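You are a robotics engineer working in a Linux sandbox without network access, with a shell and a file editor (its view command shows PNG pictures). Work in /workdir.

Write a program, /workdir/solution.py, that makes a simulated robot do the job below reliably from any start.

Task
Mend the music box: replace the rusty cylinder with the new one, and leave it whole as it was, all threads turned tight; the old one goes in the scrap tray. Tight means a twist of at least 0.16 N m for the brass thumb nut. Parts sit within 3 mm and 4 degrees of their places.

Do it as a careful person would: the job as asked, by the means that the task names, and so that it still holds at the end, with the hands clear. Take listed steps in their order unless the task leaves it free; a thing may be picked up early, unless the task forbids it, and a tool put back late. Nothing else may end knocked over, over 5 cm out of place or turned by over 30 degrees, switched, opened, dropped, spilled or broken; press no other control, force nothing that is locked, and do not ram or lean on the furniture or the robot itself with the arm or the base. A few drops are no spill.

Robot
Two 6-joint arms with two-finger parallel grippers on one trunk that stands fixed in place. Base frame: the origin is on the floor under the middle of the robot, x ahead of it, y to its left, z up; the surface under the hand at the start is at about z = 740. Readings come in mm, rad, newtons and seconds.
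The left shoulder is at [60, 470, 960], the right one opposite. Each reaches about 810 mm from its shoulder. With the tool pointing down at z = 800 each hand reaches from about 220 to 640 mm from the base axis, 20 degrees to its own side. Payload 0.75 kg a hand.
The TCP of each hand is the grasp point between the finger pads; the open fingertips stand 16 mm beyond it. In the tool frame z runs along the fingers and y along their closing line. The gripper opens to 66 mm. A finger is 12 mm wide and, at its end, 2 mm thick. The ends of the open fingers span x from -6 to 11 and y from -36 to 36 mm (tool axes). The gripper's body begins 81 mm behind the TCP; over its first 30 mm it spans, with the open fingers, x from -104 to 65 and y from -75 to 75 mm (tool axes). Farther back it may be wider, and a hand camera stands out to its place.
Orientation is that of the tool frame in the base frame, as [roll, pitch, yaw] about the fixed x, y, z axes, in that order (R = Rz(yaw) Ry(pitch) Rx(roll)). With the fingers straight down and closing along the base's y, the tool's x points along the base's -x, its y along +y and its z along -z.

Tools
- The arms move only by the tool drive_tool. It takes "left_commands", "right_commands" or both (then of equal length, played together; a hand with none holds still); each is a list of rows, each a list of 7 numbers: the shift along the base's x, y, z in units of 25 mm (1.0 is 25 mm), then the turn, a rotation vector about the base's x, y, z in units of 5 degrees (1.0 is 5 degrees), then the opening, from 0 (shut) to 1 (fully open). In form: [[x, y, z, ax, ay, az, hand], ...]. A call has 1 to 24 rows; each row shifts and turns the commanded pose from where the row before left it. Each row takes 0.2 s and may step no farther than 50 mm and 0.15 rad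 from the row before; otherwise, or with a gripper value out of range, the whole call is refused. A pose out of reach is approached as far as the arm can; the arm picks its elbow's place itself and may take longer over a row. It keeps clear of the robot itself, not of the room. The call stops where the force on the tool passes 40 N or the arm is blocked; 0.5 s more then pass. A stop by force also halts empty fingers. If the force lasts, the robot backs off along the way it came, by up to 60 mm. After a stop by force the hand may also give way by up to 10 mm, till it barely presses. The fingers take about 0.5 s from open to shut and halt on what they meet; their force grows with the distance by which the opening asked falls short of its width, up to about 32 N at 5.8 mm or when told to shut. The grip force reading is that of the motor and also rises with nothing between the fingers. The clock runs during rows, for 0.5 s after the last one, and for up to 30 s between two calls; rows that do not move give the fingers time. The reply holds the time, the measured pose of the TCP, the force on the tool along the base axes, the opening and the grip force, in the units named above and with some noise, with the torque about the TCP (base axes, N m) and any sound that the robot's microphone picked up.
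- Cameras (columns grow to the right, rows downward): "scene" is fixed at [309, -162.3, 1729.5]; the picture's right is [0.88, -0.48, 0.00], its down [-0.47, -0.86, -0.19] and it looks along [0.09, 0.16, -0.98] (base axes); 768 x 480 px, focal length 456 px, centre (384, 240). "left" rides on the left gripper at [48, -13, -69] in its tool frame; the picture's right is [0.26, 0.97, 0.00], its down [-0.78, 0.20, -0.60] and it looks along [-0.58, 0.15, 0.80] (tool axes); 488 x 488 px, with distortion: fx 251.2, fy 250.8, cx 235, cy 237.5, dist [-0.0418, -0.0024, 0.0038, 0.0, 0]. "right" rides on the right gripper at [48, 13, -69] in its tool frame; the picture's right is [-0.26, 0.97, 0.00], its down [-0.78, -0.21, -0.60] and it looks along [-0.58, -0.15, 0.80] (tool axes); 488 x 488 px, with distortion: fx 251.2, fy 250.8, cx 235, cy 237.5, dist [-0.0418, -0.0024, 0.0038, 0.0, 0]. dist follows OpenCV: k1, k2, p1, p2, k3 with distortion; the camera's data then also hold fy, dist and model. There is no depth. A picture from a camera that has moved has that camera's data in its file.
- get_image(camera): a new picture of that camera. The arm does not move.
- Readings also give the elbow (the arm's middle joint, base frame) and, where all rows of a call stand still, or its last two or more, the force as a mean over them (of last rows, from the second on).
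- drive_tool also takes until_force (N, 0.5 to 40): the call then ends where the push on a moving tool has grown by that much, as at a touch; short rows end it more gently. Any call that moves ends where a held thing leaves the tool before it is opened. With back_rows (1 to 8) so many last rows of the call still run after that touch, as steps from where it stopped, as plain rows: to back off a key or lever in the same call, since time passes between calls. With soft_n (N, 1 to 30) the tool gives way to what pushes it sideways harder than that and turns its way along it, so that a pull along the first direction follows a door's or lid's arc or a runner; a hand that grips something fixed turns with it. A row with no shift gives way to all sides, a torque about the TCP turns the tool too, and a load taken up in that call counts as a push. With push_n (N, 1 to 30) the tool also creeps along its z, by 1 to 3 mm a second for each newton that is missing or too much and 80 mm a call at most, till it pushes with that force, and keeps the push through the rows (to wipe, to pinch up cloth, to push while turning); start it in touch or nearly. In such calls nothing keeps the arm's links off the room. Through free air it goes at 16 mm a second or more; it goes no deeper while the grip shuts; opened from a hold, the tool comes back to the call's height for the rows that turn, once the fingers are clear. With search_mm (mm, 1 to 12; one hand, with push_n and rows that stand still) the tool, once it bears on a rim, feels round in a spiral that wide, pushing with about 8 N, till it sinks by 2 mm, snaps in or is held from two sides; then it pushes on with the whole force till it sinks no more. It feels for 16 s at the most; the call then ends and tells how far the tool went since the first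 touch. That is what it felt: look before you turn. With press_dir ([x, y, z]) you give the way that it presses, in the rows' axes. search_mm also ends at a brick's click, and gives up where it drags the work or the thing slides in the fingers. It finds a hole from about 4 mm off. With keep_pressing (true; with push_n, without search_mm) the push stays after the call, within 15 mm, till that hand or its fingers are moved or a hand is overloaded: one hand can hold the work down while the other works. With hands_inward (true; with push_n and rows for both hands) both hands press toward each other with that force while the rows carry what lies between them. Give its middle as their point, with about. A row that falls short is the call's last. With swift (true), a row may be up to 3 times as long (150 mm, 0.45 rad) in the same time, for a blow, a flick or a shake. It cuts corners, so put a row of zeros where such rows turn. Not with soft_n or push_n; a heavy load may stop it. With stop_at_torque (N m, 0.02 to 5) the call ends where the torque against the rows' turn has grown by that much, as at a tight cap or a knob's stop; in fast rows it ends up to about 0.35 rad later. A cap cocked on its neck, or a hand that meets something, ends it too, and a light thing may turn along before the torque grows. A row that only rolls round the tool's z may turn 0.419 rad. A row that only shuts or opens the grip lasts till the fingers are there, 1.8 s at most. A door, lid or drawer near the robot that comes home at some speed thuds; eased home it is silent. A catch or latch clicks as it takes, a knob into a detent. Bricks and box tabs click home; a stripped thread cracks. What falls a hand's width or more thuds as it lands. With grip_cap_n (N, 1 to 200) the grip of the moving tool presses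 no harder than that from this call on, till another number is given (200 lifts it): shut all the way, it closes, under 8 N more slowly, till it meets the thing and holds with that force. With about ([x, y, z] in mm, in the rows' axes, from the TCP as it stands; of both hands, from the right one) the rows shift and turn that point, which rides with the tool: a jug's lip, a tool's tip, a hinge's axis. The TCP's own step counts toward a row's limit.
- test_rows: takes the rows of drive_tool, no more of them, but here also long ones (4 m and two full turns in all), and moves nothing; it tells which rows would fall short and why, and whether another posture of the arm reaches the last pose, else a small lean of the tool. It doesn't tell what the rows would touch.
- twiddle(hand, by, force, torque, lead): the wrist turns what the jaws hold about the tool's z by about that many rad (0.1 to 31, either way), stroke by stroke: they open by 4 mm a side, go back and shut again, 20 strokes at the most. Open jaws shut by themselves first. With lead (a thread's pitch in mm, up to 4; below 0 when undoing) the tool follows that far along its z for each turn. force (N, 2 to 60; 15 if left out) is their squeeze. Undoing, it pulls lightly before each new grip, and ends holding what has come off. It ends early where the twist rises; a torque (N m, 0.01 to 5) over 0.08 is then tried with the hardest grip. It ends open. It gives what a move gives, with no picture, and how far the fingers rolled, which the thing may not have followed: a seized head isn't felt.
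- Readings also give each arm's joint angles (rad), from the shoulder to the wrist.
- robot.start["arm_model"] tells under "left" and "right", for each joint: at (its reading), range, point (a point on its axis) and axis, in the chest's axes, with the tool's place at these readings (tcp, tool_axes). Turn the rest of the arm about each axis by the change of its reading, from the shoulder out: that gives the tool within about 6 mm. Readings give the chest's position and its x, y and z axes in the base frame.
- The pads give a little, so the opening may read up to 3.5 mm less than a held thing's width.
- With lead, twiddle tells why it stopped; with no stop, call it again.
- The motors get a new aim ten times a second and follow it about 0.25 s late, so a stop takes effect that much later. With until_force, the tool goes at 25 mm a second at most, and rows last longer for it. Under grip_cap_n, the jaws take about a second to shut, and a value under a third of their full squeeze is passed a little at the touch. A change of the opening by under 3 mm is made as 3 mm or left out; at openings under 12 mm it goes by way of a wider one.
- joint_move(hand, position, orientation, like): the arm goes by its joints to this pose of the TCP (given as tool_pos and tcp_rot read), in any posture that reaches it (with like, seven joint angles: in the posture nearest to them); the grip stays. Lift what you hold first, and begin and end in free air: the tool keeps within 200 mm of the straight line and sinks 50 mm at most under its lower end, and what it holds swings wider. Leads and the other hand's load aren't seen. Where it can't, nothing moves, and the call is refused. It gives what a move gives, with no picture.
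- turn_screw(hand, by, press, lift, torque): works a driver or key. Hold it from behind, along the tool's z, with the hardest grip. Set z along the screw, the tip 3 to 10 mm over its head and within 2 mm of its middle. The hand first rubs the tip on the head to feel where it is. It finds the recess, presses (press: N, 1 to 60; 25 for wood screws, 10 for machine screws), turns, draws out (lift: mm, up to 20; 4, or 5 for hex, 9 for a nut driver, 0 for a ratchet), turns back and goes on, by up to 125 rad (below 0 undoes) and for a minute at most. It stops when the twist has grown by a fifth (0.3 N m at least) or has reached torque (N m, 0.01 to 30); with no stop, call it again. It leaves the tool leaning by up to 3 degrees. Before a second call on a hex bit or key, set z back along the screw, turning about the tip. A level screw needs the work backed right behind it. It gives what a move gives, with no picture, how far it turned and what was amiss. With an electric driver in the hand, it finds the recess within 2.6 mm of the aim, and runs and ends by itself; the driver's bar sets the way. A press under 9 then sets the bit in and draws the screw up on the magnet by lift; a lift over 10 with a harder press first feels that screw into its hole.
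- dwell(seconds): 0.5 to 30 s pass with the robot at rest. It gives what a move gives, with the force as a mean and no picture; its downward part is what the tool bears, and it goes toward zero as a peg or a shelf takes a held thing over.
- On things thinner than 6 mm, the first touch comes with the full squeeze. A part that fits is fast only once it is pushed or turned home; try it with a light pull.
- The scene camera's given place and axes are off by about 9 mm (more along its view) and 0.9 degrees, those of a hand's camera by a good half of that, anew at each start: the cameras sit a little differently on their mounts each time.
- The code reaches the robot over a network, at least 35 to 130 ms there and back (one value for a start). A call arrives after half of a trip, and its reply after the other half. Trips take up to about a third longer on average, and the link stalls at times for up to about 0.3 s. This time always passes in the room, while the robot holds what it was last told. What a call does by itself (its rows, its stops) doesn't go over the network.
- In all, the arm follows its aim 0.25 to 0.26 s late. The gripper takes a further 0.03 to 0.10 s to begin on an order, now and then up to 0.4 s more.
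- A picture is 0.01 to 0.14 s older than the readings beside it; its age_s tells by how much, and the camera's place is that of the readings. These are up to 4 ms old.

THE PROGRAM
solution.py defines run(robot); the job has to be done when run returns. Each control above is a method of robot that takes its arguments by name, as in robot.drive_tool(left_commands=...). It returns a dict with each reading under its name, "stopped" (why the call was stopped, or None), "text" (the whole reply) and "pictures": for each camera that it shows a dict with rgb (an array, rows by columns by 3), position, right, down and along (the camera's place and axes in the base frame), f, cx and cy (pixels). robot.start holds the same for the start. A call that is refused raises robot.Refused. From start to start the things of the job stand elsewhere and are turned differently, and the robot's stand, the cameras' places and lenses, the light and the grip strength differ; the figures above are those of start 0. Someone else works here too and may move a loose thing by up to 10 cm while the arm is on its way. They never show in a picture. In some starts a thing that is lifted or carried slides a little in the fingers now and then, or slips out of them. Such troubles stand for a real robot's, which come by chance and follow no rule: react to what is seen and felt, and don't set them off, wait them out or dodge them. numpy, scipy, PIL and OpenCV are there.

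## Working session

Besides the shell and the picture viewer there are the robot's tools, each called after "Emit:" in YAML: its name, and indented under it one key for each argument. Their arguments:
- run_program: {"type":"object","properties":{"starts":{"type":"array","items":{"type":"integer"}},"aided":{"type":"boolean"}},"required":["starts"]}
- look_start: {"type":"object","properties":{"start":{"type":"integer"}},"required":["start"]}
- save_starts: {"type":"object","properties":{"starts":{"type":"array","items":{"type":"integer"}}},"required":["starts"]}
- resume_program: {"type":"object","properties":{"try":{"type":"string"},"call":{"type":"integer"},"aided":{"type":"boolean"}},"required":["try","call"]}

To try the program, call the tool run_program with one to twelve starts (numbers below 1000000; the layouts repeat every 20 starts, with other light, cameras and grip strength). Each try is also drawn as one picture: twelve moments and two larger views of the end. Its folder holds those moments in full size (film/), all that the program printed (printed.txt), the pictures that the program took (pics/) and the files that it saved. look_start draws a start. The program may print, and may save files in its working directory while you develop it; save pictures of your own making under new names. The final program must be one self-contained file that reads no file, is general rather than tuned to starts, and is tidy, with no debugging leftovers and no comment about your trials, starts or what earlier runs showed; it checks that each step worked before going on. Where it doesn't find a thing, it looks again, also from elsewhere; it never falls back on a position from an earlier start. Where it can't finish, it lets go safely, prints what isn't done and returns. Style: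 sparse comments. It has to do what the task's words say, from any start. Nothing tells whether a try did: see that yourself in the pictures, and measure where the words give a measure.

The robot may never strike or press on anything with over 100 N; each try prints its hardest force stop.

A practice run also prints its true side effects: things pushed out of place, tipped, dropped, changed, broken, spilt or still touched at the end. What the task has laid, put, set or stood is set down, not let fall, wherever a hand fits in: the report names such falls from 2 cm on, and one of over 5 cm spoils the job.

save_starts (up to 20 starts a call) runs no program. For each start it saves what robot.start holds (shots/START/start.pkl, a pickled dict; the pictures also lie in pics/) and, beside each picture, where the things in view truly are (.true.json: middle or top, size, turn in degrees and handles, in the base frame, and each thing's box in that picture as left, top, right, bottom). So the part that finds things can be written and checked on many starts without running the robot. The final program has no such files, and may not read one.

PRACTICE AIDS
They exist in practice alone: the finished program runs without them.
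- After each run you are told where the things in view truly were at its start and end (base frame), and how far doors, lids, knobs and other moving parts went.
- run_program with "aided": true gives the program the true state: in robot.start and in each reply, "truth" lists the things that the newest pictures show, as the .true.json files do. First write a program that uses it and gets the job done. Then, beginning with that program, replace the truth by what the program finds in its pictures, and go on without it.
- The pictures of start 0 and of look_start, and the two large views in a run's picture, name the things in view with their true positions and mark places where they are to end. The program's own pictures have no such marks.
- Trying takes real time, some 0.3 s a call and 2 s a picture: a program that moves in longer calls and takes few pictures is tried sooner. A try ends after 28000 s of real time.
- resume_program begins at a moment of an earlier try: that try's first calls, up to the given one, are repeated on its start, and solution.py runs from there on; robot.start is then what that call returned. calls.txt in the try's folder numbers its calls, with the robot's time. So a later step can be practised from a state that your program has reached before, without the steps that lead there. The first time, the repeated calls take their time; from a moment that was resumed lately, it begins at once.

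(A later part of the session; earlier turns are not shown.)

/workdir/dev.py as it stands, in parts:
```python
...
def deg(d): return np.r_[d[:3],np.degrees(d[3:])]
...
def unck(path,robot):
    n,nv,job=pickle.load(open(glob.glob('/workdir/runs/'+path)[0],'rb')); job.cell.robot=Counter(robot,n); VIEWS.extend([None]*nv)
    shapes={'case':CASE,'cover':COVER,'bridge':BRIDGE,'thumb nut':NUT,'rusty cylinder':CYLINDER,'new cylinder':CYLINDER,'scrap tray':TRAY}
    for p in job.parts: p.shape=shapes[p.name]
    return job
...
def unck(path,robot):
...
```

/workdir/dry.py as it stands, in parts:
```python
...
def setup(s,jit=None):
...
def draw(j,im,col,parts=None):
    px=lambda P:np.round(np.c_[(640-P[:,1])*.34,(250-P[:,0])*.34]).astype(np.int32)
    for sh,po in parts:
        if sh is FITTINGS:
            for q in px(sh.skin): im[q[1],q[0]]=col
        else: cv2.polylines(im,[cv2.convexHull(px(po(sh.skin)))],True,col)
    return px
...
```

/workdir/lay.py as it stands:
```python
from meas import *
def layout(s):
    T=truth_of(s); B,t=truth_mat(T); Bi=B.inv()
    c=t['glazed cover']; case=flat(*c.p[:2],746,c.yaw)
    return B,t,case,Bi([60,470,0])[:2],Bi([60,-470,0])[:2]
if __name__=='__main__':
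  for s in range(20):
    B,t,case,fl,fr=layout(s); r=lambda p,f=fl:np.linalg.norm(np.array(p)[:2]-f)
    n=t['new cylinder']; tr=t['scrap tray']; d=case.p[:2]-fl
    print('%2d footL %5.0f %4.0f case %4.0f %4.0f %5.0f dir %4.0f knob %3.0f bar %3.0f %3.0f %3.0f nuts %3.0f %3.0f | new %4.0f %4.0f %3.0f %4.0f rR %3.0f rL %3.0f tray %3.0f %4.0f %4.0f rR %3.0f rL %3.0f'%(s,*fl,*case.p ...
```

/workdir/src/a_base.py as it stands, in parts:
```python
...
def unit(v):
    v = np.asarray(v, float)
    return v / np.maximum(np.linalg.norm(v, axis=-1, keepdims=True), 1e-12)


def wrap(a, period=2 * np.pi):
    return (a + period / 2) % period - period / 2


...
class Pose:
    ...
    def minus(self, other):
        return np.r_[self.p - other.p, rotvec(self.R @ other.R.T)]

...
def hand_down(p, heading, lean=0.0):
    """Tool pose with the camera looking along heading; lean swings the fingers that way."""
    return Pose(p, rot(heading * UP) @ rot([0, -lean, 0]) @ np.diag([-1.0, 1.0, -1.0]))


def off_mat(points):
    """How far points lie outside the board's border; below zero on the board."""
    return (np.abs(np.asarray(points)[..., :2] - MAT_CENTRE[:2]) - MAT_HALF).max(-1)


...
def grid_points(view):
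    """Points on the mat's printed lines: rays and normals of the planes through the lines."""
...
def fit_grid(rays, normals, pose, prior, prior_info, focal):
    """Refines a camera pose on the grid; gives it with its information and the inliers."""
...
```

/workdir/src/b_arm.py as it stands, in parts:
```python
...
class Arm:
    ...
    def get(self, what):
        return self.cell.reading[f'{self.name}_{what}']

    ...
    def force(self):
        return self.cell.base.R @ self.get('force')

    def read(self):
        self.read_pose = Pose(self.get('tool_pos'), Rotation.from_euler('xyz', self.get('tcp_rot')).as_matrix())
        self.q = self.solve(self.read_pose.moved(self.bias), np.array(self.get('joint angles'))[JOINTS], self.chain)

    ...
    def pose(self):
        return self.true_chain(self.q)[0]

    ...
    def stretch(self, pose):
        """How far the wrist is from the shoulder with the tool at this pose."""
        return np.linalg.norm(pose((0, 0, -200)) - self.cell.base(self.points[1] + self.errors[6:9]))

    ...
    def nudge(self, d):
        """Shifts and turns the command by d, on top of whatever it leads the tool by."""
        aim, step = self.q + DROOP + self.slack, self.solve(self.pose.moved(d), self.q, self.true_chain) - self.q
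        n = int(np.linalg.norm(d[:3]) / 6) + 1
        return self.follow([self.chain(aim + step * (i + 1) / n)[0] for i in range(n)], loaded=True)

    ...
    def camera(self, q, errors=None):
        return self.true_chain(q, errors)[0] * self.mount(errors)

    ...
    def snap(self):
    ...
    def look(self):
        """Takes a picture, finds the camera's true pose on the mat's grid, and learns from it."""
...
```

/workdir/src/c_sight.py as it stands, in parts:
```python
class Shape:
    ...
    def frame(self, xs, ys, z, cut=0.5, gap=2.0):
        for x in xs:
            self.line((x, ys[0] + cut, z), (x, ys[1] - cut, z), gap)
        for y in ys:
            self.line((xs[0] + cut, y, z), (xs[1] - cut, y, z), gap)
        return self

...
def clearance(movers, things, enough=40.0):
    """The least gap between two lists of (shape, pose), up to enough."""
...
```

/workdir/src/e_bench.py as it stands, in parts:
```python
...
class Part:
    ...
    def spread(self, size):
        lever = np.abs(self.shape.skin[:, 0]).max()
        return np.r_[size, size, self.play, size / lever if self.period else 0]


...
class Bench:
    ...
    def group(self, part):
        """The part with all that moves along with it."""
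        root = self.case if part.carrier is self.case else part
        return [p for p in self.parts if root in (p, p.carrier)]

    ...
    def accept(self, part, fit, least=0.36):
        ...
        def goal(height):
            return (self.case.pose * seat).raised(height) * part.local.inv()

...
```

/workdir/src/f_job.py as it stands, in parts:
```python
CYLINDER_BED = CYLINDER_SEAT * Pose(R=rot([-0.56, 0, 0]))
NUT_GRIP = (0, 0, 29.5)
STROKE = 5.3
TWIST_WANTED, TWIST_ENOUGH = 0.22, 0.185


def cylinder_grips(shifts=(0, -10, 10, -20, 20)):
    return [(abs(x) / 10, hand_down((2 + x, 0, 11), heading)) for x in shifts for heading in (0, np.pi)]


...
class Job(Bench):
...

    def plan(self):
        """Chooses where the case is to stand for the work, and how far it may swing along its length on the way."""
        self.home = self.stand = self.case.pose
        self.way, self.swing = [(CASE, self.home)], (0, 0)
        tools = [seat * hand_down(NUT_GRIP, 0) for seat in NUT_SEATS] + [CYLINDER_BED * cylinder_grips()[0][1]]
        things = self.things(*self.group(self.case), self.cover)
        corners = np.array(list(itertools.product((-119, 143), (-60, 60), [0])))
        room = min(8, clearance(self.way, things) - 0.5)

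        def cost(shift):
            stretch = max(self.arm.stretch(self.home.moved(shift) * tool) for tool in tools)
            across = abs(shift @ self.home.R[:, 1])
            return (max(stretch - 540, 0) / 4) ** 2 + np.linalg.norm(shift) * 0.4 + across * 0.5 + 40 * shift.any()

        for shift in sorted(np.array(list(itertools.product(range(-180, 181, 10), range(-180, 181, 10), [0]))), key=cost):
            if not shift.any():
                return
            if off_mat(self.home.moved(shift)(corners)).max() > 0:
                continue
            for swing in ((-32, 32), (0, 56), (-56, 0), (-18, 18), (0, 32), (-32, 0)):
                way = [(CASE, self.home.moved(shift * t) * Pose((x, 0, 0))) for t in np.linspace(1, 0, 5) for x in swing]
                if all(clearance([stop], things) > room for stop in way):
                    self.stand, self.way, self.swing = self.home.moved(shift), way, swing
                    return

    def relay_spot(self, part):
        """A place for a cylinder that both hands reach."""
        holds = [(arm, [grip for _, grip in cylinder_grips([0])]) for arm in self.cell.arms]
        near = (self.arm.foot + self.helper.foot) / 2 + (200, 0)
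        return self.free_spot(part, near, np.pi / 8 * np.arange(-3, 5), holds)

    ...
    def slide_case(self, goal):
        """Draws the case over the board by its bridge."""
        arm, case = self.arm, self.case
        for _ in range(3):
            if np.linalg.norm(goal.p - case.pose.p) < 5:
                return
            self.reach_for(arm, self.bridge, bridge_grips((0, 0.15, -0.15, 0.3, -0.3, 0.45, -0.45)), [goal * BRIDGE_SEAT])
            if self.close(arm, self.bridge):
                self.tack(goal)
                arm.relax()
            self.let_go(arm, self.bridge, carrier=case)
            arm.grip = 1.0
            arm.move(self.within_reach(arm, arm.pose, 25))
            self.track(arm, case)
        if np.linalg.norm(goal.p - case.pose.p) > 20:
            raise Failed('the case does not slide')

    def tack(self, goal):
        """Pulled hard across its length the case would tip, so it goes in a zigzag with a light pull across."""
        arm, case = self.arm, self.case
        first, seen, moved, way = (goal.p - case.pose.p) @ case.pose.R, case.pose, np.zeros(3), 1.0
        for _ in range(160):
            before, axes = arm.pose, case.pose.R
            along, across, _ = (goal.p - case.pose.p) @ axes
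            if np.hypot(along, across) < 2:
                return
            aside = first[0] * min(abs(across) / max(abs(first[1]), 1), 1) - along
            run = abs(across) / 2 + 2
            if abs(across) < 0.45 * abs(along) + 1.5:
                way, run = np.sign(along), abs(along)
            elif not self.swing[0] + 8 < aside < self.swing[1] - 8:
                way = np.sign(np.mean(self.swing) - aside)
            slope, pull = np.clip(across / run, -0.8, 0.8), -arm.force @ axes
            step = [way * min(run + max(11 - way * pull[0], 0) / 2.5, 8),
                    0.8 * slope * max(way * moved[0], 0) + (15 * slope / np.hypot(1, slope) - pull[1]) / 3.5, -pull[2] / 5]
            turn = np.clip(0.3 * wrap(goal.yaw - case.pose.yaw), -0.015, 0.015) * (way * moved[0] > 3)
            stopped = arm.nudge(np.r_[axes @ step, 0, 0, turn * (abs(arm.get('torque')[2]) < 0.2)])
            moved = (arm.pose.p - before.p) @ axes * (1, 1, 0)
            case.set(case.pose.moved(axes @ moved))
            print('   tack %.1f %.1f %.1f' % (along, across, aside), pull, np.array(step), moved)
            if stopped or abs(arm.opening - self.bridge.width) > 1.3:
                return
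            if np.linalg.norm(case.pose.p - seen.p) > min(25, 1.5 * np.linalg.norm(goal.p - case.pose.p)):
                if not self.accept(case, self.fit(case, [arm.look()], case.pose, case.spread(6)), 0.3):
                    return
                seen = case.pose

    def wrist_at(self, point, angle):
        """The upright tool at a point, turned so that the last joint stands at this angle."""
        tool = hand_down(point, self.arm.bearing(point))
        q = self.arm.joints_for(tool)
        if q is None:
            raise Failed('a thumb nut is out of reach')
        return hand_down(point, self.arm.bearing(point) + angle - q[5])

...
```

```bash
cd /workdir && grep -v '^  c\|^  look' runs/025_start118/printed.txt | grep -v '> creep\|> travel' | cut -c1-120 | head -130
```

```text
 > reach_for l bridge  
   fit v103 case     s4.0 share 0.59 n 392 d  -0.3  -0.6   0.0 |   0.0   0.0  -0.2
   fit v104 case     s2.0 share 0.54 n 273 d   0.2   0.2   0.0 |   0.0   0.0   0.1
 < creep left 0.6
   tack 35.3 132.5 0.0 [ 1.12 -0.22 -9.  ] [8.   2.74 1.8 ] [ 0.19 -0.03  0.  ]
   tack 35.1 132.5 0.2 [ 2.69  1.93 -0.7 ] [8.   2.25 0.14] [0.16 0.09 0.  ]
   tack 35.0 132.4 0.3 [ 4.29  6.35 -2.8 ] [8.   0.97 0.56] [-0.09 -0.14 -0.  ]
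   tack 35.1 132.6 0.3 [ 8.66  6.95 -0.9 ] [8.   0.69 0.18] [ 0.2  -0.01 -0.  ]
   tack 34.9 132.6 0.5 [10.98  5.65 -2.4 ] [8.   1.19 0.48] [ 0.18 -0.04  0.  ]
   tack 34.7 132.6 0.7 [11.78  5.02  1.3 ] [ 8.    1.36 -0.26] [ 0.35 -0.    0.  ]
   tack 34.3 132.6 1.0 [14.66  5.52  0.6 ] [ 8.    1.32 -0.12] [20.43  2.53 -0.  ]
   tack 13.9 130.1 20.8 [11.21  5.84  0.8 ] [ 8.   14.08 -0.16] [0.2  4.61 0.  ]
   tack 13.7 125.5 19.8 [ 11.94  22.59 -14.2 ] [ 8.   -3.65  2.84] [20.32  5.89 -0.  ]
   fit v105 case     s6.0 share 0.52 n 213 d   0.3   1.0   0.0 |   0.0   0.0   1.4
   tack -2.8 120.1 34.8 [ 9.38  1.5  -2.2 ] [-8.    2.25  0.44] [ 0.27  0.01 -0.  ]
   tack -3.0 120.1 35.0 [7.75 6.63 2.5 ] [-8.    0.78 -0.5 ] [-0.08 -0.01  0.  ]
   tack -2.9 120.1 35.0 [4.07 6.07 2.  ] [-8.   1.  -0.4] [-0.14  0.22 -0.  ]
   tack -2.8 119.9 34.8 [ 2.7   7.27 -0.6 ] [-8.    0.69  0.12] [0.01 0.05 0.  ]
   tack -2.8 119.8 34.8 [-1.36  8.59 -1.2 ] [-8.    0.22  0.24] [-0.15  0.08  0.  ]
   tack -2.7 119.8 34.6 [-4.01  9.13 -0.9 ] [-8.    0.16  0.18] [-0.09  0.13 -0.  ]
   tack -2.6 119.6 34.5 [-5.44 10.55 -0.9 ] [-8.   -0.28  0.18] [-0.43  0.26 -0.  ]
   tack -2.1 119.4 34.0 [-7.74  8.    0.5 ] [-8.    0.66 -0.1 ] [-0.2   0.03 -0.  ]
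   tack -1.9 119.3 33.8 [-10.84   9.73   0.9 ] [-8.    0.03 -0.18] [-0.14  0.09 -0.  ]
   tack -1.8 119.3 33.6 [-13.32  11.32   0.8 ] [-8.   -0.47 -0.16] [-0.45  0.34 -0.  ]
   tack -1.4 118.9 33.1 [-14.59   9.24  -2.2 ] [-8.    0.33  0.44] [-28.33   0.04   0.  ]
   fit v106 case     s6.0 share 0.49 n 195 d  -1.1  -0.3   0.0 |   0.0   0.0  -2.1
   tack 21.7 120.4 10.4 [-8.34  3.84  3.2 ] [-8.   19.71 -0.64] [-10.58  14.66  -0.  ]
   tack 32.3 105.7 -4.1 [-6.82  8.92 -0.2 ] [-8.    6.9   0.04] [-7.12  7.53 -0.  ]
   fit v107 case     s6.0 share 0.51 n 189 d  -7.6   1.3   0.0 |   0.0   0.0  -0.1
   tack 35.2 104.8 -7.3 [-9.29 15.15 -6.8 ] [-8.    2.9   1.36] [-5.14  3.81  0.  ]
   tack 40.3 101.0 -13.4 [-10.18  12.23  -0.8 ] [-8.    2.47  0.16] [-5.42  3.85 -0.  ]
   tack 45.8 97.1 -19.9 [-9.8   7.88  0.2 ] [-8.    3.9  -0.04] [-5.54  3.86  0.  ]
   tack 51.3 93.3 -26.4 [-10.32  11.03  -0.6 ] [ 8.   -0.47  0.12] [-0. -0.  0.]
   tack 51.3 93.3 -26.4 [-8.44  6.95 -3.6 ] [8.   0.69 0.72] [-0.08 -0.02 -0.  ]
   tack 51.4 93.3 -26.5 [-5.99  4.04 -3.5 ] [8.   1.52 0.7 ] [ 0.13 -0.06  0.  ]
   tack 51.2 93.4 -26.4 [-4.69  9.21  0.5 ] [ 8.    0.13 -0.1 ] [0.07 0.   0.  ]
   tack 51.2 93.3 -26.3 [-2.    4.51 -1.  ] [8.   1.43 0.2 ] [ 0.01  0.05 -0.  ]
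   tack 51.2 93.3 -26.3 [ 1.64  4.93 -6.1 ] [8.   1.28 1.22] [ 0.41 -0.12 -0.  ]
   tack 50.8 93.4 -25.9 [3.54 8.22 4.  ] [ 8.    0.59 -0.8 ] [0.15 0.01 0.  ]
   tack 50.6 93.4 -25.7 [5.52 5.83 1.9 ] [ 8.    1.11 -0.38] [0.14 0.02 0.  ]
   tack 50.5 93.4 -25.6 [7.51 7.06 1.4 ] [ 8.    0.75 -0.28] [ 0.13  0.05 -0.  ]
   tack 50.3 93.3 -25.5 [ 9.44  5.03 -1.  ] [8.   1.33 0.2 ] [0.29 0.05 0.  ]
   tack 50.0 93.3 -25.2 [10.59  5.24  2.  ] [ 8.    1.36 -0.4 ] [0.16 0.19 0.  ]
   tack 49.9 93.1 -25.1 [12.93  6.52 -3.6 ] [8.   0.92 0.72] [0.63 0.06 0.  ]
   tack 49.2 93.0 -24.4 [14.13  6.52 -2.1 ] [8.   1.22 0.42] [35.9   4.15  0.  ]
   fit v108 case     s6.0 share 0.42 n 241 d   3.3  -5.1   0.0 |   0.0   0.0   3.4
   tack 16.6 82.2 5.3 [8.6  1.68 5.5 ] [ 8.   25.17 -1.1 ] [12.45 20.01 -0.  ]
   tack 4.1 62.2 12.5 [ 6.19 17.35 -3.7 ] [8.   5.69 0.74] [4.94 7.13 0.  ]
   fit v109 case     s6.0 share 0.52 n 214 d   1.5  -0.5   0.0 |   0.0   0.0   1.0
   tack 0.6 53.7 13.7 [ 7.31 10.71  3.3 ] [ 8.    2.78 -0.66] [ 0.68  0.66 -0.  ]
   tack -0.1 53.0 14.2 [ 8.83 17.14 -1.9 ] [ 8.   -1.78  0.38] [0.17 0.15 0.  ]
   tack -0.2 52.8 14.3 [11.37 14.3  -1.8 ] [ 8.   -1.3   0.36] [0.09 0.1  0.  ]
   tack -0.3 52.7 14.4 [12.57 10.56 -2.3 ] [ 8.   -0.28  0.46] [ 6.43  0.96 -0.  ]
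   tack -6.8 51.8 20.6 [11.39  5.02 -1.  ] [8.   5.36 0.2 ] [20.98  4.49  0.  ]
   fit v110 case     s6.0 share 0.48 n 217 d  -7.7   5.8   0.0 |   0.0   0.0  -0.1
   tack -28.0 56.9 43.1 [10.78 11.26  3.  ] [-8.   -0.54 -0.6 ] [ 0.4   0.41 -0.  ]
   tack -28.4 56.4 43.4 [8.6 7.2 0.6] [-8.    0.62 -0.12] [-0.08  0.05 -0.  ]
   tack -28.3 56.4 43.3 [7.82 9.37 0.6 ] [-8.    0.05 -0.12] [0.02 0.07 0.  ]
   tack -28.3 56.3 43.3 [ 4.55  7.38 -0.5 ] [-8.    0.57  0.1 ] [-0.08  0.02  0.  ]
   tack -28.2 56.3 43.2 [3.11 9.93 3.2 ] [-8.   -0.11 -0.64] [-0.22  0.05 -0.  ]
   tack -28.0 56.2 43.0 [ 1.48  6.79 -0.1 ] [-8.    0.88  0.02] [-0.07  0.04 -0.  ]
   tack -27.9 56.2 42.9 [-1.64  4.79 -2.3 ] [-8.    1.36  0.46] [-0.06  0.03 -0.  ]
   tack -27.9 56.2 42.8 [-3.15  5.77 -1.7 ] [-8.    1.07  0.34] [-0.12  0.12 -0.  ]
   tack -27.7 56.0 42.7 [-4.79  7.92  1.  ] [-8.    0.49 -0.2 ] [-0.13  0.11 -0.  ]
   tack -27.6 55.9 42.5 [-6.27 10.18  2.2 ] [-8.   -0.15 -0.44] [-0.26  0.13 -0.  ]
   tack -27.4 55.8 42.2 [-8.36  4.18 -4.5 ] [-8.    1.65  0.9 ] [-0.15 -0.01 -0.  ]
   tack -27.2 55.8 42.1 [-9.91  5.89 -2.8 ] [-8.    1.09  0.56] [-0.19 -0.3  -0.  ]
 > let_go l bridge
   fit v111 case     s4.0 share 0.58 n 376 d  -1.1  -0.4   0.0 |   0.0   0.0  -0.0
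 > reach_for l bridge  
   fit v112 case     s4.0 share 0.53 n 417 d   0.2   0.1   0.0 |   0.0   0.0   0.1
   fit v113 case     s2.0 share 0.53 n 297 d  -0.3  -0.1   0.0 |   0.0   0.0  -0.1
 < creep left -0.3
   tack -28.0 56.8 0.0 [ 0.57 -1.07 -5.4 ] [8.   2.98 1.08] [0.06 0.06 0.  ]
   tack -28.1 56.7 0.1 [ 1.29  5.39 -4.6 ] [8.   1.17 0.92] [ 0.14  0.09 -0.  ]
   tack -28.2 56.6 0.3 [ 4.13  8.58 -3.1 ] [8.   0.31 0.62] [0.04 0.1  0.  ]
   tack -28.3 56.5 0.4 [ 5.3  11.49 -5.5 ] [ 8.   -0.58  1.1 ] [ 0.15 -0.34  0.  ]
   tack -28.4 56.8 0.4 [ 7.46 10.   -3.2 ] [ 8.   -0.08  0.64] [0.11 0.17 0.  ]
   tack -28.5 56.7 0.5 [ 9.77 12.9  -3.8 ] [ 8.   -0.94  0.76] [ 0.21 -0.06 -0.  ]
   tack -28.8 56.7 0.7 [10.52  6.17 -4.4 ] [8.   1.05 0.88] [0.26 0.02 0.  ]
   tack -29.0 56.7 1.0 [13.44 12.06 -1.1 ] [ 8.   -0.6   0.22] [ 0.53  0.16 -0.  ]
   tack -29.5 56.5 1.6 [14.28 10.31 -3.1 ] [8.   0.07 0.62] [20.33  0.49  0.  ]
   tack -49.9 56.1 22.2 [10.45  5.11  1.2 ] [ 8.   14.23 -0.24] [19.34  8.87 -0.  ]
   fit v114 case     s6.0 share 0.54 n 192 d  -2.4  -1.5   0.0 |   0.0   0.0   0.2
   tack -71.7 48.4 47.8 [12.08 16.98 -3.3 ] [-8.   -2.18  0.66] [ 0.06  0.21 -0.  ]
   tack -71.8 48.2 48.0 [ 8.24  6.02 -5.1 ] [-8.    0.96  1.02] [-0.05  0.04 -0.  ]
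   tack -71.7 48.1 47.9 [ 7.05  3.61 -7.8 ] [-8.    1.68  1.56] [-0.08  0.   -0.  ]
   tack -71.6 48.1 47.8 [ 4.31  7.05 -2.7 ] [-8.    0.71  0.54] [-0.08  0.02  0.  ]
   tack -71.6 48.1 47.8 [ 2.81  4.4  -2.8 ] [-8.    1.47  0.56] [-0.07  0.03 -0.  ]
   tack -71.5 48.1 47.7 [0.1  2.84 1.1 ] [-8.    1.91 -0.22] [-0.01 -0.05  0.  ]
   tack -71.5 48.1 47.7 [-0.59  9.36  2.5 ] [-8.    0.01 -0.5 ] [-0.07  0.06 -0.  ]
   tack -71.4 48.1 47.7 [-2.46  5.54 -1.  ] [-8.    1.14  0.2 ] [-0.14  0.11  0.  ]
   tack -71.3 48.0 47.6 [-4.83  7.01 -0.9 ] [-8.    0.76  0.18] [-0.2   0.03 -0.  ]
   tack -71.1 47.9 47.4 [-6.85  1.57 -2.7 ] [-8.    2.36  0.54] [-0.19  0.2  -0.  ]
   tack -70.9 47.7 47.3 [-8.79  4.62  0.1 ] [-8.    1.48 -0.02] [-0.01 -0.03  0.  ]
   tack -70.9 47.8 47.3 [-9.64  8.87  3.5 ] [-8.    0.15 -0.7 ] [-0.41  0.16 -0.  ]
   tack -70.5 47.6 46.9 [-12.02   3.42  -2.3 ] [-8.    1.96  0.46] [-0.06  0.08  0.  ]
   tack -70.4 47.5 46.9 [-14.08   5.62   0.4 ] [-8.    1.11 -0.08] [-1.35  0.08  0.  ]
   tack -69.1 47.4 45.6 [-15.4    5.37  -0.7 ] [-8.    2.01  0.14] [-37.1    4.96   0.  ]
   fit v115 case     s6.0 share 0.48 n 195 d  -2.1   0.2   0.0 |   0.0   0.0  -3.2
   tack -35.5 42.4 14.6 [-8.68  6.79  5.1 ] [-8.   24.48 -1.02] [-19.57  20.93   0.  ]
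   fit v116 case     s6.0 share 0.53 n 181 d  -0.1   1.5   0.0 |   0.0   0.0  -1.6
   tack -15.5 22.1 4.6 [-6.32 14.63  1.2 ] [-8.   11.03 -0.24] [-7.69 11.85  0.  ]
   tack -7.8 10.3 2.7 [-6.73 14.93  3.2 ] [-8.    3.33 -0.64] [-0.19  1.86  0.  ]
   tack -7.6 8.4 3.5 [-9.76 20.68  0.1 ] [-6.7  -3.11 -0.02] [-0.28  0.01 -0.  ]
   tack -7.3 8.4 3.2 [-9.82  5.96 -8.4 ] [-6.67  1.15  1.68] [-2.66  0.39 -0.  ]
   fit v117 case     s6.0 share 0.51 n 188 d   1.5   2.0   0.0 |   0.0   0.0   0.0
   tack -2.2 8.3 -1.9 [-9.52  6.23  0.8 ] [-6.72  2.6  -0.16] [-8.96  3.45  0.  ]
   tack 6.7 4.8 -9.1 [-9.73  6.31  5.4 ] [-4.92  6.61 -1.08] [-7.03  5.84  0.  ]
   tack 13.8 -1.0 -14.3 [-10.26  15.12   1.8 ] [ 8.   -4.64 -0.36] [-0.06 -0.2  -0.  ]
   tack 13.8 -0.8 -14.2 [-6.91 -6.37 -6.1 ] [8.   1.57 1.22] [-0.01 -0.14  0.  ]
   tack 13.8 -0.7 -14.2 [-5.23 -1.22 -1.7 ] [8.   0.14 0.34] [ 0.13 -0.11  0.  ]
   tack 13.7 -0.6 -14.0 [-3.6  -5.27  0.3 ] [ 8.    1.32 -0.06] [ 0.13  0.03 -0.  ]
   tack 13.6 -0.6 -13.9 [-4.13  9.06  4.2 ] [ 8.   -2.78 -0.84] [-0.06 -0.03 -0.  ]
   tack 13.6 -0.6 -13.9 [ 0.11 -8.93 -4.4 ] [8.   2.37 0.88] [ 0.27 -0.12 -0.  ]
   tack 13.4 -0.4 -13.6 [ 1.28 -1.27  2.9 ] [ 8.    0.21 -0.58] [ 0.13 -0.12  0.  ]
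   tack 13.2 -0.3 -13.4 [2.1 2.3 4.3] [ 8.   -0.76 -0.86] [0.14 0.01 0.  ]
   tack 13.1 -0.3 -13.3 [2.52 2.14 3.8 ] [ 8.   -0.72 -0.76] [ 0.    0.02 -0.  ]
   tack 13.1 -0.4 -13.3 [  6.73 -10.9   -3.  ] [8.  3.  0.6] [ 0.48 -0.08  0.  ]
   tack 12.6 -0.3 -12.7 [5.96 5.64 5.5 ] [ 8.   -1.72 -1.1 ] [ 0.01  0.16 -0.  ]
   tack 12.6 -0.4 -12.8 [ 9.45 -7.5  -4.2 ] [8.   1.99 0.84] [ 0.27 -0.14  0.  ]
   tack 12.3 -0.3 -12.5 [8.48 7.92 4.7 ] [ 8.   -2.38 -0.94] [ 0.16 -0.12 -0.  ]
   tack 12.2 -0.2 -12.3 [ 11.93 -11.59  -2.6 ] [8.   3.24 0.52] [16.96 -1.52 -0.  ]
   tack -4.8 1.3 4.1 [7.45 9.81 4.5 ] [-8.   -1.65 -0.9 ] [ 2.99  0.13 -0.  ]
   tack -7.8 1.2 7.2 [ 6.93 -2.91 -4.7 ] [-8.    1.49  0.94] [ 0.06  0.05 -0.  ]
   tack -7.8 1.2 7.3 [ 6.05 11.51  4.4 ] [-8.   -2.66 -0.88] [-0.19  0.04 -0.  ]
   tack -7.7 1.1 7.1 [ 4.47 -5.26 -5.6 ] [-8.    2.15  1.12] [0.05 0.04 0.  ]
   tack -7.7 1.1 7.2 [2.66 6.16 1.8 ] [-8.   -1.16 -0.36] [-0.13  0.13 -0.  ]
   tack -7.6 1.0 7.1 [ 1.74  2.11 -4.4 ] [-8.   -0.05  0.88] [-0.07  0.04 -0.  ]
   tack -7.5 0.9 7.1 [-0.46 -0.68 -3.5 ] [-8.    0.72  0.7 ] [ 0.   -0.04  0.  ]
```

```bash
cd /workdir && grep -A1 '^  look' runs/025_start118/printed.txt | grep -v '^--' | paste - - | cut -c1-160 | head -30; python3 - <<'EOF'
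import sys; sys.path.insert(0,'/workdir')
from lay import *
import dev
from dry import setup
for s in range(20):
    j=setup(s); L,Rr=j.cell.arms; c=j.case.pose
    nuts=[c*seat*hand_down(NUT_GRIP,0) for seat in NUT_SEATS]
    cyl=[c*CYLINDER_SEAT*Pose(R=rot([-r,0,0]))*hand_down((2,0,11),0) for r in (0.56,0.35,0.2,0)]
    cb=j.cell.base.inv()*c
    print(s,'case %4.0f %4.0f yaw %4.0f'%(*cb.p[:2],np.degrees(cb.yaw)),'nutsL',[int(L.stretch(t)) for t in nuts],'R',[int(Rr.stretch(t)) for t in nuts],'cylL',[int(L.stretch(t)) for t in cyl],'R',[int(Rr.stretch(t)) for t in cyl], 'board',np.round(j.cell.base.inv().p[:2]))
m=L.points; print(np.linalg.norm(m[2]-m[1]),np.linalg.norm(m[4]-m[2]),np.linalg.norm(L.home.p-m[4]),L.limits)
EOF
```

```text
  look v103 grid 3887 0.99 [ 0.36 -0.41 -0.21 -0.01  0.02  0.  ]	   fit v103 case     s4.0 share 0.59 n 392 d  -0.3  -0.6   0.0 |   0.0   0.0  -0.2
  look v104 grid 3212 0.99 [ 0.04  0.15 -0.03 -0.03  0.04  0.  ]	   fit v104 case     s2.0 share 0.54 n 273 d   0.2   0.2   0.0 |   0.0   0.0   0.1
  look v105 grid 2639 0.97 [ 0.47  0.57  0.05  0.    0.03 -0.07]	   fit v105 case     s6.0 share 0.52 n 213 d   0.3   1.0   0.0 |   0.0   0.0   1.4
  look v106 grid 2801 0.98 [-0.96  0.22 -0.   -0.06  0.04  0.03]	   fit v106 case     s6.0 share 0.49 n 195 d  -1.1  -0.3   0.0 |   0.0   0.0  -2.1
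  look v107 grid 2764 0.97 [-8.83  2.66  0.5  -0.02  0.05  1.75]	   fit v107 case     s6.0 share 0.51 n 189 d  -7.6   1.3   0.0 |   0.0   0.0  -0.1
  look v108 grid 2557 0.97 [ 0.17 -3.72 -0.82 -0.01  0.05  1.86]	   fit v108 case     s6.0 share 0.42 n 241 d   3.3  -5.1   0.0 |   0.0   0.0   3.4
  look v109 grid 2752 0.98 [-0.42  0.22 -0.24  0.05  0.09  1.14]	   fit v109 case     s6.0 share 0.52 n 214 d   1.5  -0.5   0.0 |   0.0   0.0   1.0
  look v110 grid 2723 0.98 [-8.47  4.7   0.06 -0.01  0.04  0.17]	   fit v110 case     s6.0 share 0.48 n 217 d  -7.7   5.8   0.0 |   0.0   0.0  -0.1
  look v111 grid 3560 0.99 [-5.26  1.8  -0.08  0.    0.02  1.02]	   fit v111 case     s4.0 share 0.58 n 376 d  -1.1  -0.4   0.0 |   0.0   0.0  -0.0
  look v112 grid 3650 0.99 [-3.45  0.5  -0.06 -0.03  0.01  0.77]	   fit v112 case     s4.0 share 0.53 n 417 d   0.2   0.1   0.0 |   0.0   0.0   0.1
  look v113 grid 3288 0.99 [-2.8   1.21  0.05 -0.01  0.04  0.52]	   fit v113 case     s2.0 share 0.53 n 297 d  -0.3  -0.1   0.0 |   0.0   0.0  -0.1
  look v114 grid 2802 0.98 [-6.41 -1.89 -0.09  0.    0.06 -0.03]	   fit v114 case     s6.0 share 0.54 n 192 d  -2.4  -1.5   0.0 |   0.0   0.0   0.2
  look v115 grid 2786 0.94 [-7.17  0.85  0.26  0.01 -0.03  0.63]	   fit v115 case     s6.0 share 0.48 n 195 d  -2.1   0.2   0.0 |   0.0   0.0  -3.2
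  look v116 grid 2968 0.95 [-6.2   1.63 -0.02  0.03 -0.03  0.65]	   fit v116 case     s6.0 share 0.53 n 181 d  -0.1   1.5   0.0 |   0.0   0.0  -1.6
  look v117 grid 2913 0.95 [-6.45  0.94  0.19  0.05 -0.02  0.55]	   fit v117 case     s6.0 share 0.51 n 188 d   1.5   2.0   0.0 |   0.0   0.0   0.0
  look v118 grid 2615 0.96 [-0.63 -2.61  0.03 -0.07 -0.06  1.58]	   fit v118 case     s6.0 share 0.45 n 218 d   2.7  -4.8   0.0 |   0.0   0.0   1.7
  look v119 grid 2848 0.99 [-3.11 -1.36 -0.44  0.04 -0.02  1.07]	   fit v119 case     s6.0 share 0.50 n 233 d   1.9  -1.2   0.0 |   0.0   0.0   4.4
  look v120 grid 2797 0.97 [-6.5   0.15  0.27 -0.03  0.02  0.93]	   fit v120 case     s6.0 share 0.49 n 198 d  -2.8  -0.3   0.0 |   0.0   0.0  -3.5
  look v121 grid 2743 0.97 [-2.54 -0.17 -0.53  0.04 -0.05  0.94]	   fit v121 case     s6.0 share 0.51 n 221 d  -0.1  -3.0   0.0 |   0.0   0.0   2.9
  look v122 grid 2843 0.97 [ 1.48 -2.17  0.89  0.03 -0.06  0.3 ]	   fit v122 case     s6.0 share 0.48 n 204 d   7.0   1.8   0.0 |   0.0   0.0  -2.0
  look v123 grid 2982 0.98 [-0.29 -0.82 -0.75  0.    0.    0.85]	   fit v123 case     s6.0 share 0.51 n 213 d   2.5   0.2   0.0 |   0.0   0.0   1.9
  look v124 grid 3596 0.97 [-3.2  -1.27  0.16  0.02  0.01  1.16]	   fit v124 case     s4.0 share 0.57 n 356 d  -1.0  -1.5   0.0 |   0.0   0.0  -0.1
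  look v125 grid 3491 0.98 [-1.89 -0.79  0.02  0.02 -0.04  0.69]	   fit v125 case     s4.0 share 0.56 n 408 d   0.1   0.2   0.0 |   0.0   0.0   0.1
  look v126 grid 3170 0.99 [-1.82 -0.4  -0.   -0.01 -0.03  0.55]	   fit v126 case     s2.0 share 0.57 n 304 d  -0.2  -0.1   0.0 |   0.0   0.0  -0.1
  look v127 grid 2787 0.98 [-4.13 -1.78  0.47 -0.01 -0.01  0.65]	   fit v127 case     s6.0 share 0.48 n 186 d   1.6   3.9   0.0 |   0.0   0.0  -1.7
  look v128 grid 3668 0.99 [-2.25 -1.08 -0.25  0.02 -0.01  1.47]	   fit v128 case     s4.0 share 0.41 n 269 d   1.4   2.9   0.0 |   0.0   0.0   3.0
0 case  417   88 yaw  -99 nutsL [496, 592] R [748, 600] cylL [627, 595, 570, 537] R [720, 700, 686, 668] board [389.  16.]
1 case  407   65 yaw  -76 nutsL [476, 619] R [710, 601] cylL [601, 580, 564, 544] R [732, 702, 679, 648] board [407.  45.]
2 case  450   45 yaw  -86 nutsL [531, 656] R [723, 602] cylL [663, 636, 616, 589] R [733, 705, 684, 655] board [362.  29.]
3 case  428  109 yaw  -52 nutsL [446, 605] R [734, 681] cylL [548, 537, 530, 523] R [804, 767, 738, 699] board [407.  75.]
4 case  438  247 yaw  -47 nutsL [377, 529] R [856, 804] cylL [491, 474, 463, 449] R [928, 891, 863, 823] board [401. 160.]
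5 case  394  138 yaw  -85 nutsL [430, 551] R [774, 641] cylL [561, 533, 512, 484] R [768, 744, 725, 701] board [353.  86.]
6 case  444  120 yaw  -45 nutsL [448, 609] R [742, 709] cylL [542, 534, 530, 526] R [825, 787, 758, 718] board [410. -56.]
7 case  430  136 yaw -119 nutsL [506, 542] R [797, 635] cylL [621, 583, 554, 514] R [724, 718, 714, 711] board [411. -27.]
8 case  438   58 yaw  -49 nutsL [486, 648] R [690, 653] cylL [579, 572, 568, 565] R [770, 732, 703, 663] board [415.   5.]
9 case  455   33 yaw -106 nutsL [568, 652] R [726, 576] cylL [699, 665, 639, 603] R [694, 676, 662, 645] board [392.  -7.]
10 case  398  170 yaw  -90 nutsL [422, 526] R [807, 665] cylL [552, 521, 498, 466] R [788, 766, 751, 730] board [411.  13.]
11 case  425   87 yaw -106 nutsL [512, 591] R [753, 599] cylL [640, 606, 580, 544] R [711, 695, 684, 670] board [385. -12.]
12 case  365  206 yaw  -68 nutsL [351, 491] R [813, 702] cylL [475, 452, 436, 415] R [835, 805, 782, 751] board [357. 110.]
13 case  488  264 yaw  -62 nutsL [430, 557] R [910, 825] cylL [559, 533, 513, 488] R [957, 922, 897, 861] board [457.  73.]
14 case  413  107 yaw  -68 nutsL [446, 594] R [742, 647] cylL [567, 548, 534, 517] R [779, 746, 721, 687] board [357.  52.]
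15 case  431  109 yaw  -37 nutsL [444, 605] R [716, 704] cylL [520, 518, 519, 522] R [811, 773, 743, 702] board [407.  -2.]
16 case  474   49 yaw -107 nutsL [575, 650] R [750, 600] cylL [703, 669, 642, 605] R [717, 699, 686, 669] board [401.  20.]
17 case  397   58 yaw  -94 nutsL [493, 609] R [710, 569] cylL [625, 596, 575, 545] R [693, 671, 654, 633] board [396.  18.]
18 case  481  121 yaw -132 nutsL [575, 569] R [811, 649] cylL [671, 633, 603, 562] R [720, 720, 722, 725] board [451. -30.]
19 case  488  157 yaw  -94 nutsL [511, 595] R [841, 702] cylL [640, 606, 581, 545] R [827, 805, 788, 766] board [411. -27.]
305.81330906289884 300.0331648334897 199.82354716098908 [[-3.05  3.05]
 [-1.82  1.22]
 [ 0.03  3.11]
 [-3.05  3.05]
 [-1.83  2.2 ]
 [-3.05  3.05]]
```

```bash
cd /workdir
python3 - <<'EOF'
p='src/f_job.py'; s=open(p).read()
i=s.index('    def plan(self):'); k=s.index('    def relay_spot(')
s=s[:i]+'''    def plan(self):
        """Chooses where the case is to stand for the work. Drawn straight across its length, it would tip."""
        self.home = self.stand = self.case.pose
        self.way = [(CASE, self.home)]
        tools = [seat * hand_down(NUT_GRIP, 0) for seat in NUT_SEATS] + [CYLINDER_BED * cylinder_grips()[0][1]]
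        things = self.things(*self.group(self.case), self.cover)
        corners = np.array(list(itertools.product((-119, 143), (-60, 60), [0])))
        room = min(12, clearance(self.way, things) - 0.5)
        inward = unit(np.r_[self.arm.foot - self.home.p[:2], 0])

        def cost(shift):
            stretch = max(self.arm.stretch(self.home.moved(shift) * tool) for tool in tools)
            askew = max(abs(unit(shift) @ self.home.R[:, 1]) - 0.72, 0) + max(0.72 - unit(shift) @ inward, 0)
            return (max(stretch - 550, 0) / 4) ** 2 + np.linalg.norm(shift) * 0.5 + (40 + 1000 * askew) * shift.any()

        for shift in sorted(np.array(list(itertools.product(range(-200, 41, 8), range(-40, 241, 8), [0]))), key=cost):
            way = [(CASE, self.home.moved(shift * t)) for t in np.linspace(1, 0, 7)]
            if not shift.any() or off_mat(way[0][1](corners)).max() < 0 and clearance(way, things) > room:
                self.stand, self.way = way[0][1], way
                return

'''+s[k:]
s=s.replace("self.tack(goal)","self.draw(goal)")
i=s.index('    def tack('); k=s.index('    def wrist_at(')
s=s[:i]+'''    def draw(self, goal):
        """The hand bears part of the weight, so that the board stays put, and leads sideways, where the arm is soft."""
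        arm, case, friction = self.arm, self.case, 8.0
        way = unit(goal.p - case.pose.p)
        for _ in range(70):
            before, left = arm.pose, goal.p - case.pose.p
            out = unit(np.r_[before.p[:2] - arm.foot, 0])
            axes = np.array([out, np.cross(UP, out), UP]).T
            if left @ out * np.sign(way @ out) < 1.0:
                return
            aim = unit(left + 6 * way) @ axes
            aim[1] = np.clip(aim[1], -0.8, 0.8)
            pull = -arm.force @ axes
            lead = (friction * aim + LIFT * UP - pull) * (0, 2.6, 0.25)
            step = aim * min(np.linalg.norm(left), 10) * (abs(lead[1]) < 7 and lead[2] < 1.5)
            turn = np.clip(0.3 * wrap(goal.yaw - case.pose.yaw), -0.015, 0.015) * step.any()
            stopped = arm.nudge(np.r_[axes @ (step + lead), 0, 0, turn * (abs(arm.get('torque')[2]) < 0.2)])
            moved = (arm.pose.p - before.p) * (1, 1, 0)
            print('   draw', left @ axes, 'pull', pull, 'cmd', step + lead, 'moved', moved @ axes, 'z %.1f op %.1f' % (arm.pose.p[2], arm.opening))
            if stopped or abs(arm.opening - self.bridge.width) > 1.3:
                return
            if np.linalg.norm(moved) > 1:
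                friction = np.clip(0.7 * friction + 0.27 * np.linalg.norm(arm.force[:2]), 4, 12)
                shift = self.cell.follow_board(arm, moved / 2)
                self.shift_table_things(shift)
                case.set(shift * case.pose.moved(moved))
                if not self.accept(case, self.fit(case, [arm.look()], case.pose, case.spread(4)), 0.3):
                    return

    def shift_table_things(self, shift):
        if off_mat(self.cover.pose.p) > 0:
            self.cover.set(shift * self.cover.pose)

'''+s[k:]
s=s.replace('''STROKE = 5.3
''','''STROKE = 5.3
LIFT = 8.0
''')
open(p,'w').write(s)
p='src/b_arm.py'; s=open(p).read()
s+='''
    def follow_board(self, arm, drift):
        """Looks whether the board has slid, by about drift or less. Gives the robot's shift in the board's frame."""
        view = arm.snap()
        guess = arm.camera(view.q)
        rays, normals = grid_points(view)
        loose = np.diag(1 / np.array([8, 8, 1.5, 0.005, 0.005, 0.03]) ** 2)
        starts = [guess.moved(-k * drift) for k in (0, 1, 2)] if len(rays) > 300 else []
        fits = [fit_grid(rays, normals, start, start, loose, view.f[0]) for start in starts]
        jumps = [fit[0].minus(guess) for fit in fits if fit[2] > 200 and fit[3] > 0.8]
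        jump = min(jumps, key=lambda d: np.linalg.norm(d[:2] + drift[:2]), default=np.zeros(6))
        print('   board', deg(jump))
        if np.linalg.norm(jump[:2]) < 1.5 and abs(jump[5]) < 0.006:
            return Pose()
        shift = guess.moved(jump * (1, 1, 0, 0, 0, 1)) * guess.inv()
        self.base = shift * self.base
        return shift
'''
open(p,'w').write(s)
EOF
cat > solution.py <<'EOF'
import sys; sys.path.insert(0,'/workdir')
from dev import *
def run(robot):
    j=unck('024*/ck_on1.pkl',robot); a=j.arm
    c0=j.case.pose
    for g in (c0*Pose((75,75,0)),c0,c0*Pose((0,70,0)),c0):
        j.slide_case(g); print('=====',deg(j.case.pose.minus(g)),j.cell.base.p)
EOF
```

```text
(no output)
```

Emit:
resume_program:
  try: "024_start118"
  call: 764
  aided: true

```text
start 118: the program ran to its end; ended at 1172 s after 290 calls; force stops 0; side effects: none; picture: runs/026_start118/film.png
truly, at the start (base frame, mm): walnut music box case middle [474.0, 114.0, 788.0], turned -132.0 degrees; new cylinder middle [372.0, -260.0, 767.0], turned -90.0 degrees; steel bridge middle [489.0, 113.0, 830.0], turned -132.0 degrees; glazed cover middle [481.0, 121.0, 832.0], turned -132.0 degrees; brass thumb nut middle [544.0, 175.0, 836.0], turned -132.0 degrees; brass thumb nut middle [435.0, 52.0, 836.0], turned -132.0 degrees; rusty cylinder middle [489.0, 114.0, 815.0], turned -132.0 degrees; scrap tray top [531.0, -241.0, 750.0], turned -118.0 degrees; blue craft board middle [451.0, -20.0, 755.0], turned -90.0 degrees; scrap tray middle [531.0, -241.0, 759.0], turned -118.0 degrees; music box leaflet middle [769.0, 45.0, 873.0], turned -95.0 degrees
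truly, at the end (base frame, mm): walnut music box case middle [378.0, 215.0, 788.0], turned -129.0 degrees; new cylinder middle [394.0, 216.0, 815.0], turned -129.0 degrees; steel bridge middle [394.0, 215.0, 830.0], turned -129.0 degrees; glazed cover middle [470.0, 494.0, 787.0], turned -178.0 degrees; brass thumb nut middle [446.0, 279.0, 836.0], turned 104.0 degrees; brass thumb nut middle [342.0, 152.0, 836.0], turned 96.0 degrees; rusty cylinder middle [519.0, -274.0, 765.0], turned -118.0 degrees; scrap tray top [523.0, -271.0, 750.0], turned -117.0 degrees; blue craft board middle [438.0, -52.0, 755.0], turned -89.0 degrees; scrap tray middle [523.0, -271.0, 759.0], turned -117.0 degrees; music box leaflet middle [769.0, 45.0, 873.0], turned -95.0 degrees
.02 -0.13 -0.    0.07 -0.02]
  look v162 grid 2996 0.99 [ 0.42  0.12 -0.07  0.01  0.03 -0.03]
   fit v162 case     s4.0 share 0.50 n 213 d  -0.2   0.1   0.0 |   0.0  -0.0   0.0
  c1039 t1163 l n2 p  -27.6  250.8  847.4 tilt 0.1 q5 -1.71 op 11.5 F  11.2  -9.1  -6.7 Tz  0.02 
   draw [-20.35   0.83   0.  ] pull [-14.14  -0.04   6.1 ] cmd [-9.99  1.86  0.48] moved [-9.22  0.93  0.  ] z 847.4 op 11.5
   board [ 0.13  0.14 -0.18 -0.01  0.03 -0.02]
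  look v163 grid 3047 0.99 [ 0.26  0.19 -0.19 -0.    0.04 -0.03]
   fit v163 case     s4.0 share 0.49 n 219 d   0.0  -0.3   0.0 |   0.0  -0.0   0.5
  c1042 t1164 l n2 p  -35.3  256.5  847.6 tilt 0.0 q5 -1.71 op 11.5 F   9.9  -7.5  -5.8 Tz -0.03 
   draw [-11.35   0.18   0.  ] pull [-14.42   0.53   6.7 ] cmd [-10.    -0.21   0.33] moved [-9.84 -0.06  0.  ] z 847.6 op 11.5
   board [ 0.32 -0.02  0.11 -0.02  0.01 -0.02]
  look v164 grid 2866 0.99 [ 0.39  0.02  0.09  0.    0.   -0.04]
   fit v164 case     s4.0 share 0.51 n 191 d   0.2   0.2   0.0 |  -0.0   0.0  -0.3
  c1045 t1166 l n1 p  -36.1  257.0  848.0 tilt 0.0 q5 -1.71 op 11.5 F  11.4  -9.6  -7.8 Tz -0.05 
   draw [-1.56 -0.07  0.  ] pull [-12.42   0.03   5.8 ] cmd [-1.57  0.92  0.55] moved [-0.9  -0.09  0.  ] z 848.0 op 11.5
  c1046 t1166 l n1 p  -36.6  257.6  848.4 tilt 0.2 q5 -1.71 op 11.5 F  11.9  -9.4  -7.6 Tz -0.03 
   draw [-1.56 -0.07  0.  ] pull [-14.88   0.8    7.8 ] cmd [-1.57 -1.09  0.05] moved [-0.76  0.17  0.  ] z 848.4 op 11.5
  c1047 t1167 l n1 p  -38.1  259.3  847.8 tilt 0.1 q5 -1.71 op 11.5 F  11.3  -8.3  -8.4 Tz -0.02 
   draw [-1.56 -0.07  0.  ] pull [-15.16   0.34   7.6 ] cmd [-1.57  0.11  0.1 ] moved [-2.16  0.41  0.  ] z 847.8 op 11.5
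   board [ 0.27  0.11 -0.04 -0.01  0.06 -0.03]
  look v165 grid 2807 0.99 [ 0.3   0.1  -0.04 -0.    0.03 -0.03]
   fit v165 case     s4.0 share 0.47 n 214 d  -1.6   0.6   0.0 |  -0.0   0.0  -0.3
  c1050 t1168 l n1 p  -38.2  259.3  848.0 tilt 0.2 q5 -1.71 op 11.5 F   4.9  -3.1  -5.3 Tz  0.01 
 > let_go l bridge
  c1051 t1169 l n1 p  -39.8  261.5  848.1 tilt 0.5 q5 -1.71 op 30.4 F  -2.0   1.5   0.1 Tz  0.02 
  c1052 t1171 l n5 p  -39.3  262.3  880.1 tilt 1.0 q5 -1.71 op 30.4 F  -0.3   0.1  -2.4 Tz  0.03 
  c1053 t1172 l n1 p  -38.8  261.0  906.7 tilt 0.7 q5 -1.72 op 66.1 F  -0.8  -0.1  -1.5 Tz -0.01 
  look v166 grid 3687 0.98 [ 0.43  0.36 -0.07 -0.01 -0.   -0.07]
   fit v166 case     s4.0 share 0.53 n 396 d   0.8  -0.3   0.0 |   0.0  -0.0   0.6
===== [-0.98  1.06 -0.    0.    0.    0.21] [-436.45   40.06   -0.  ]
```

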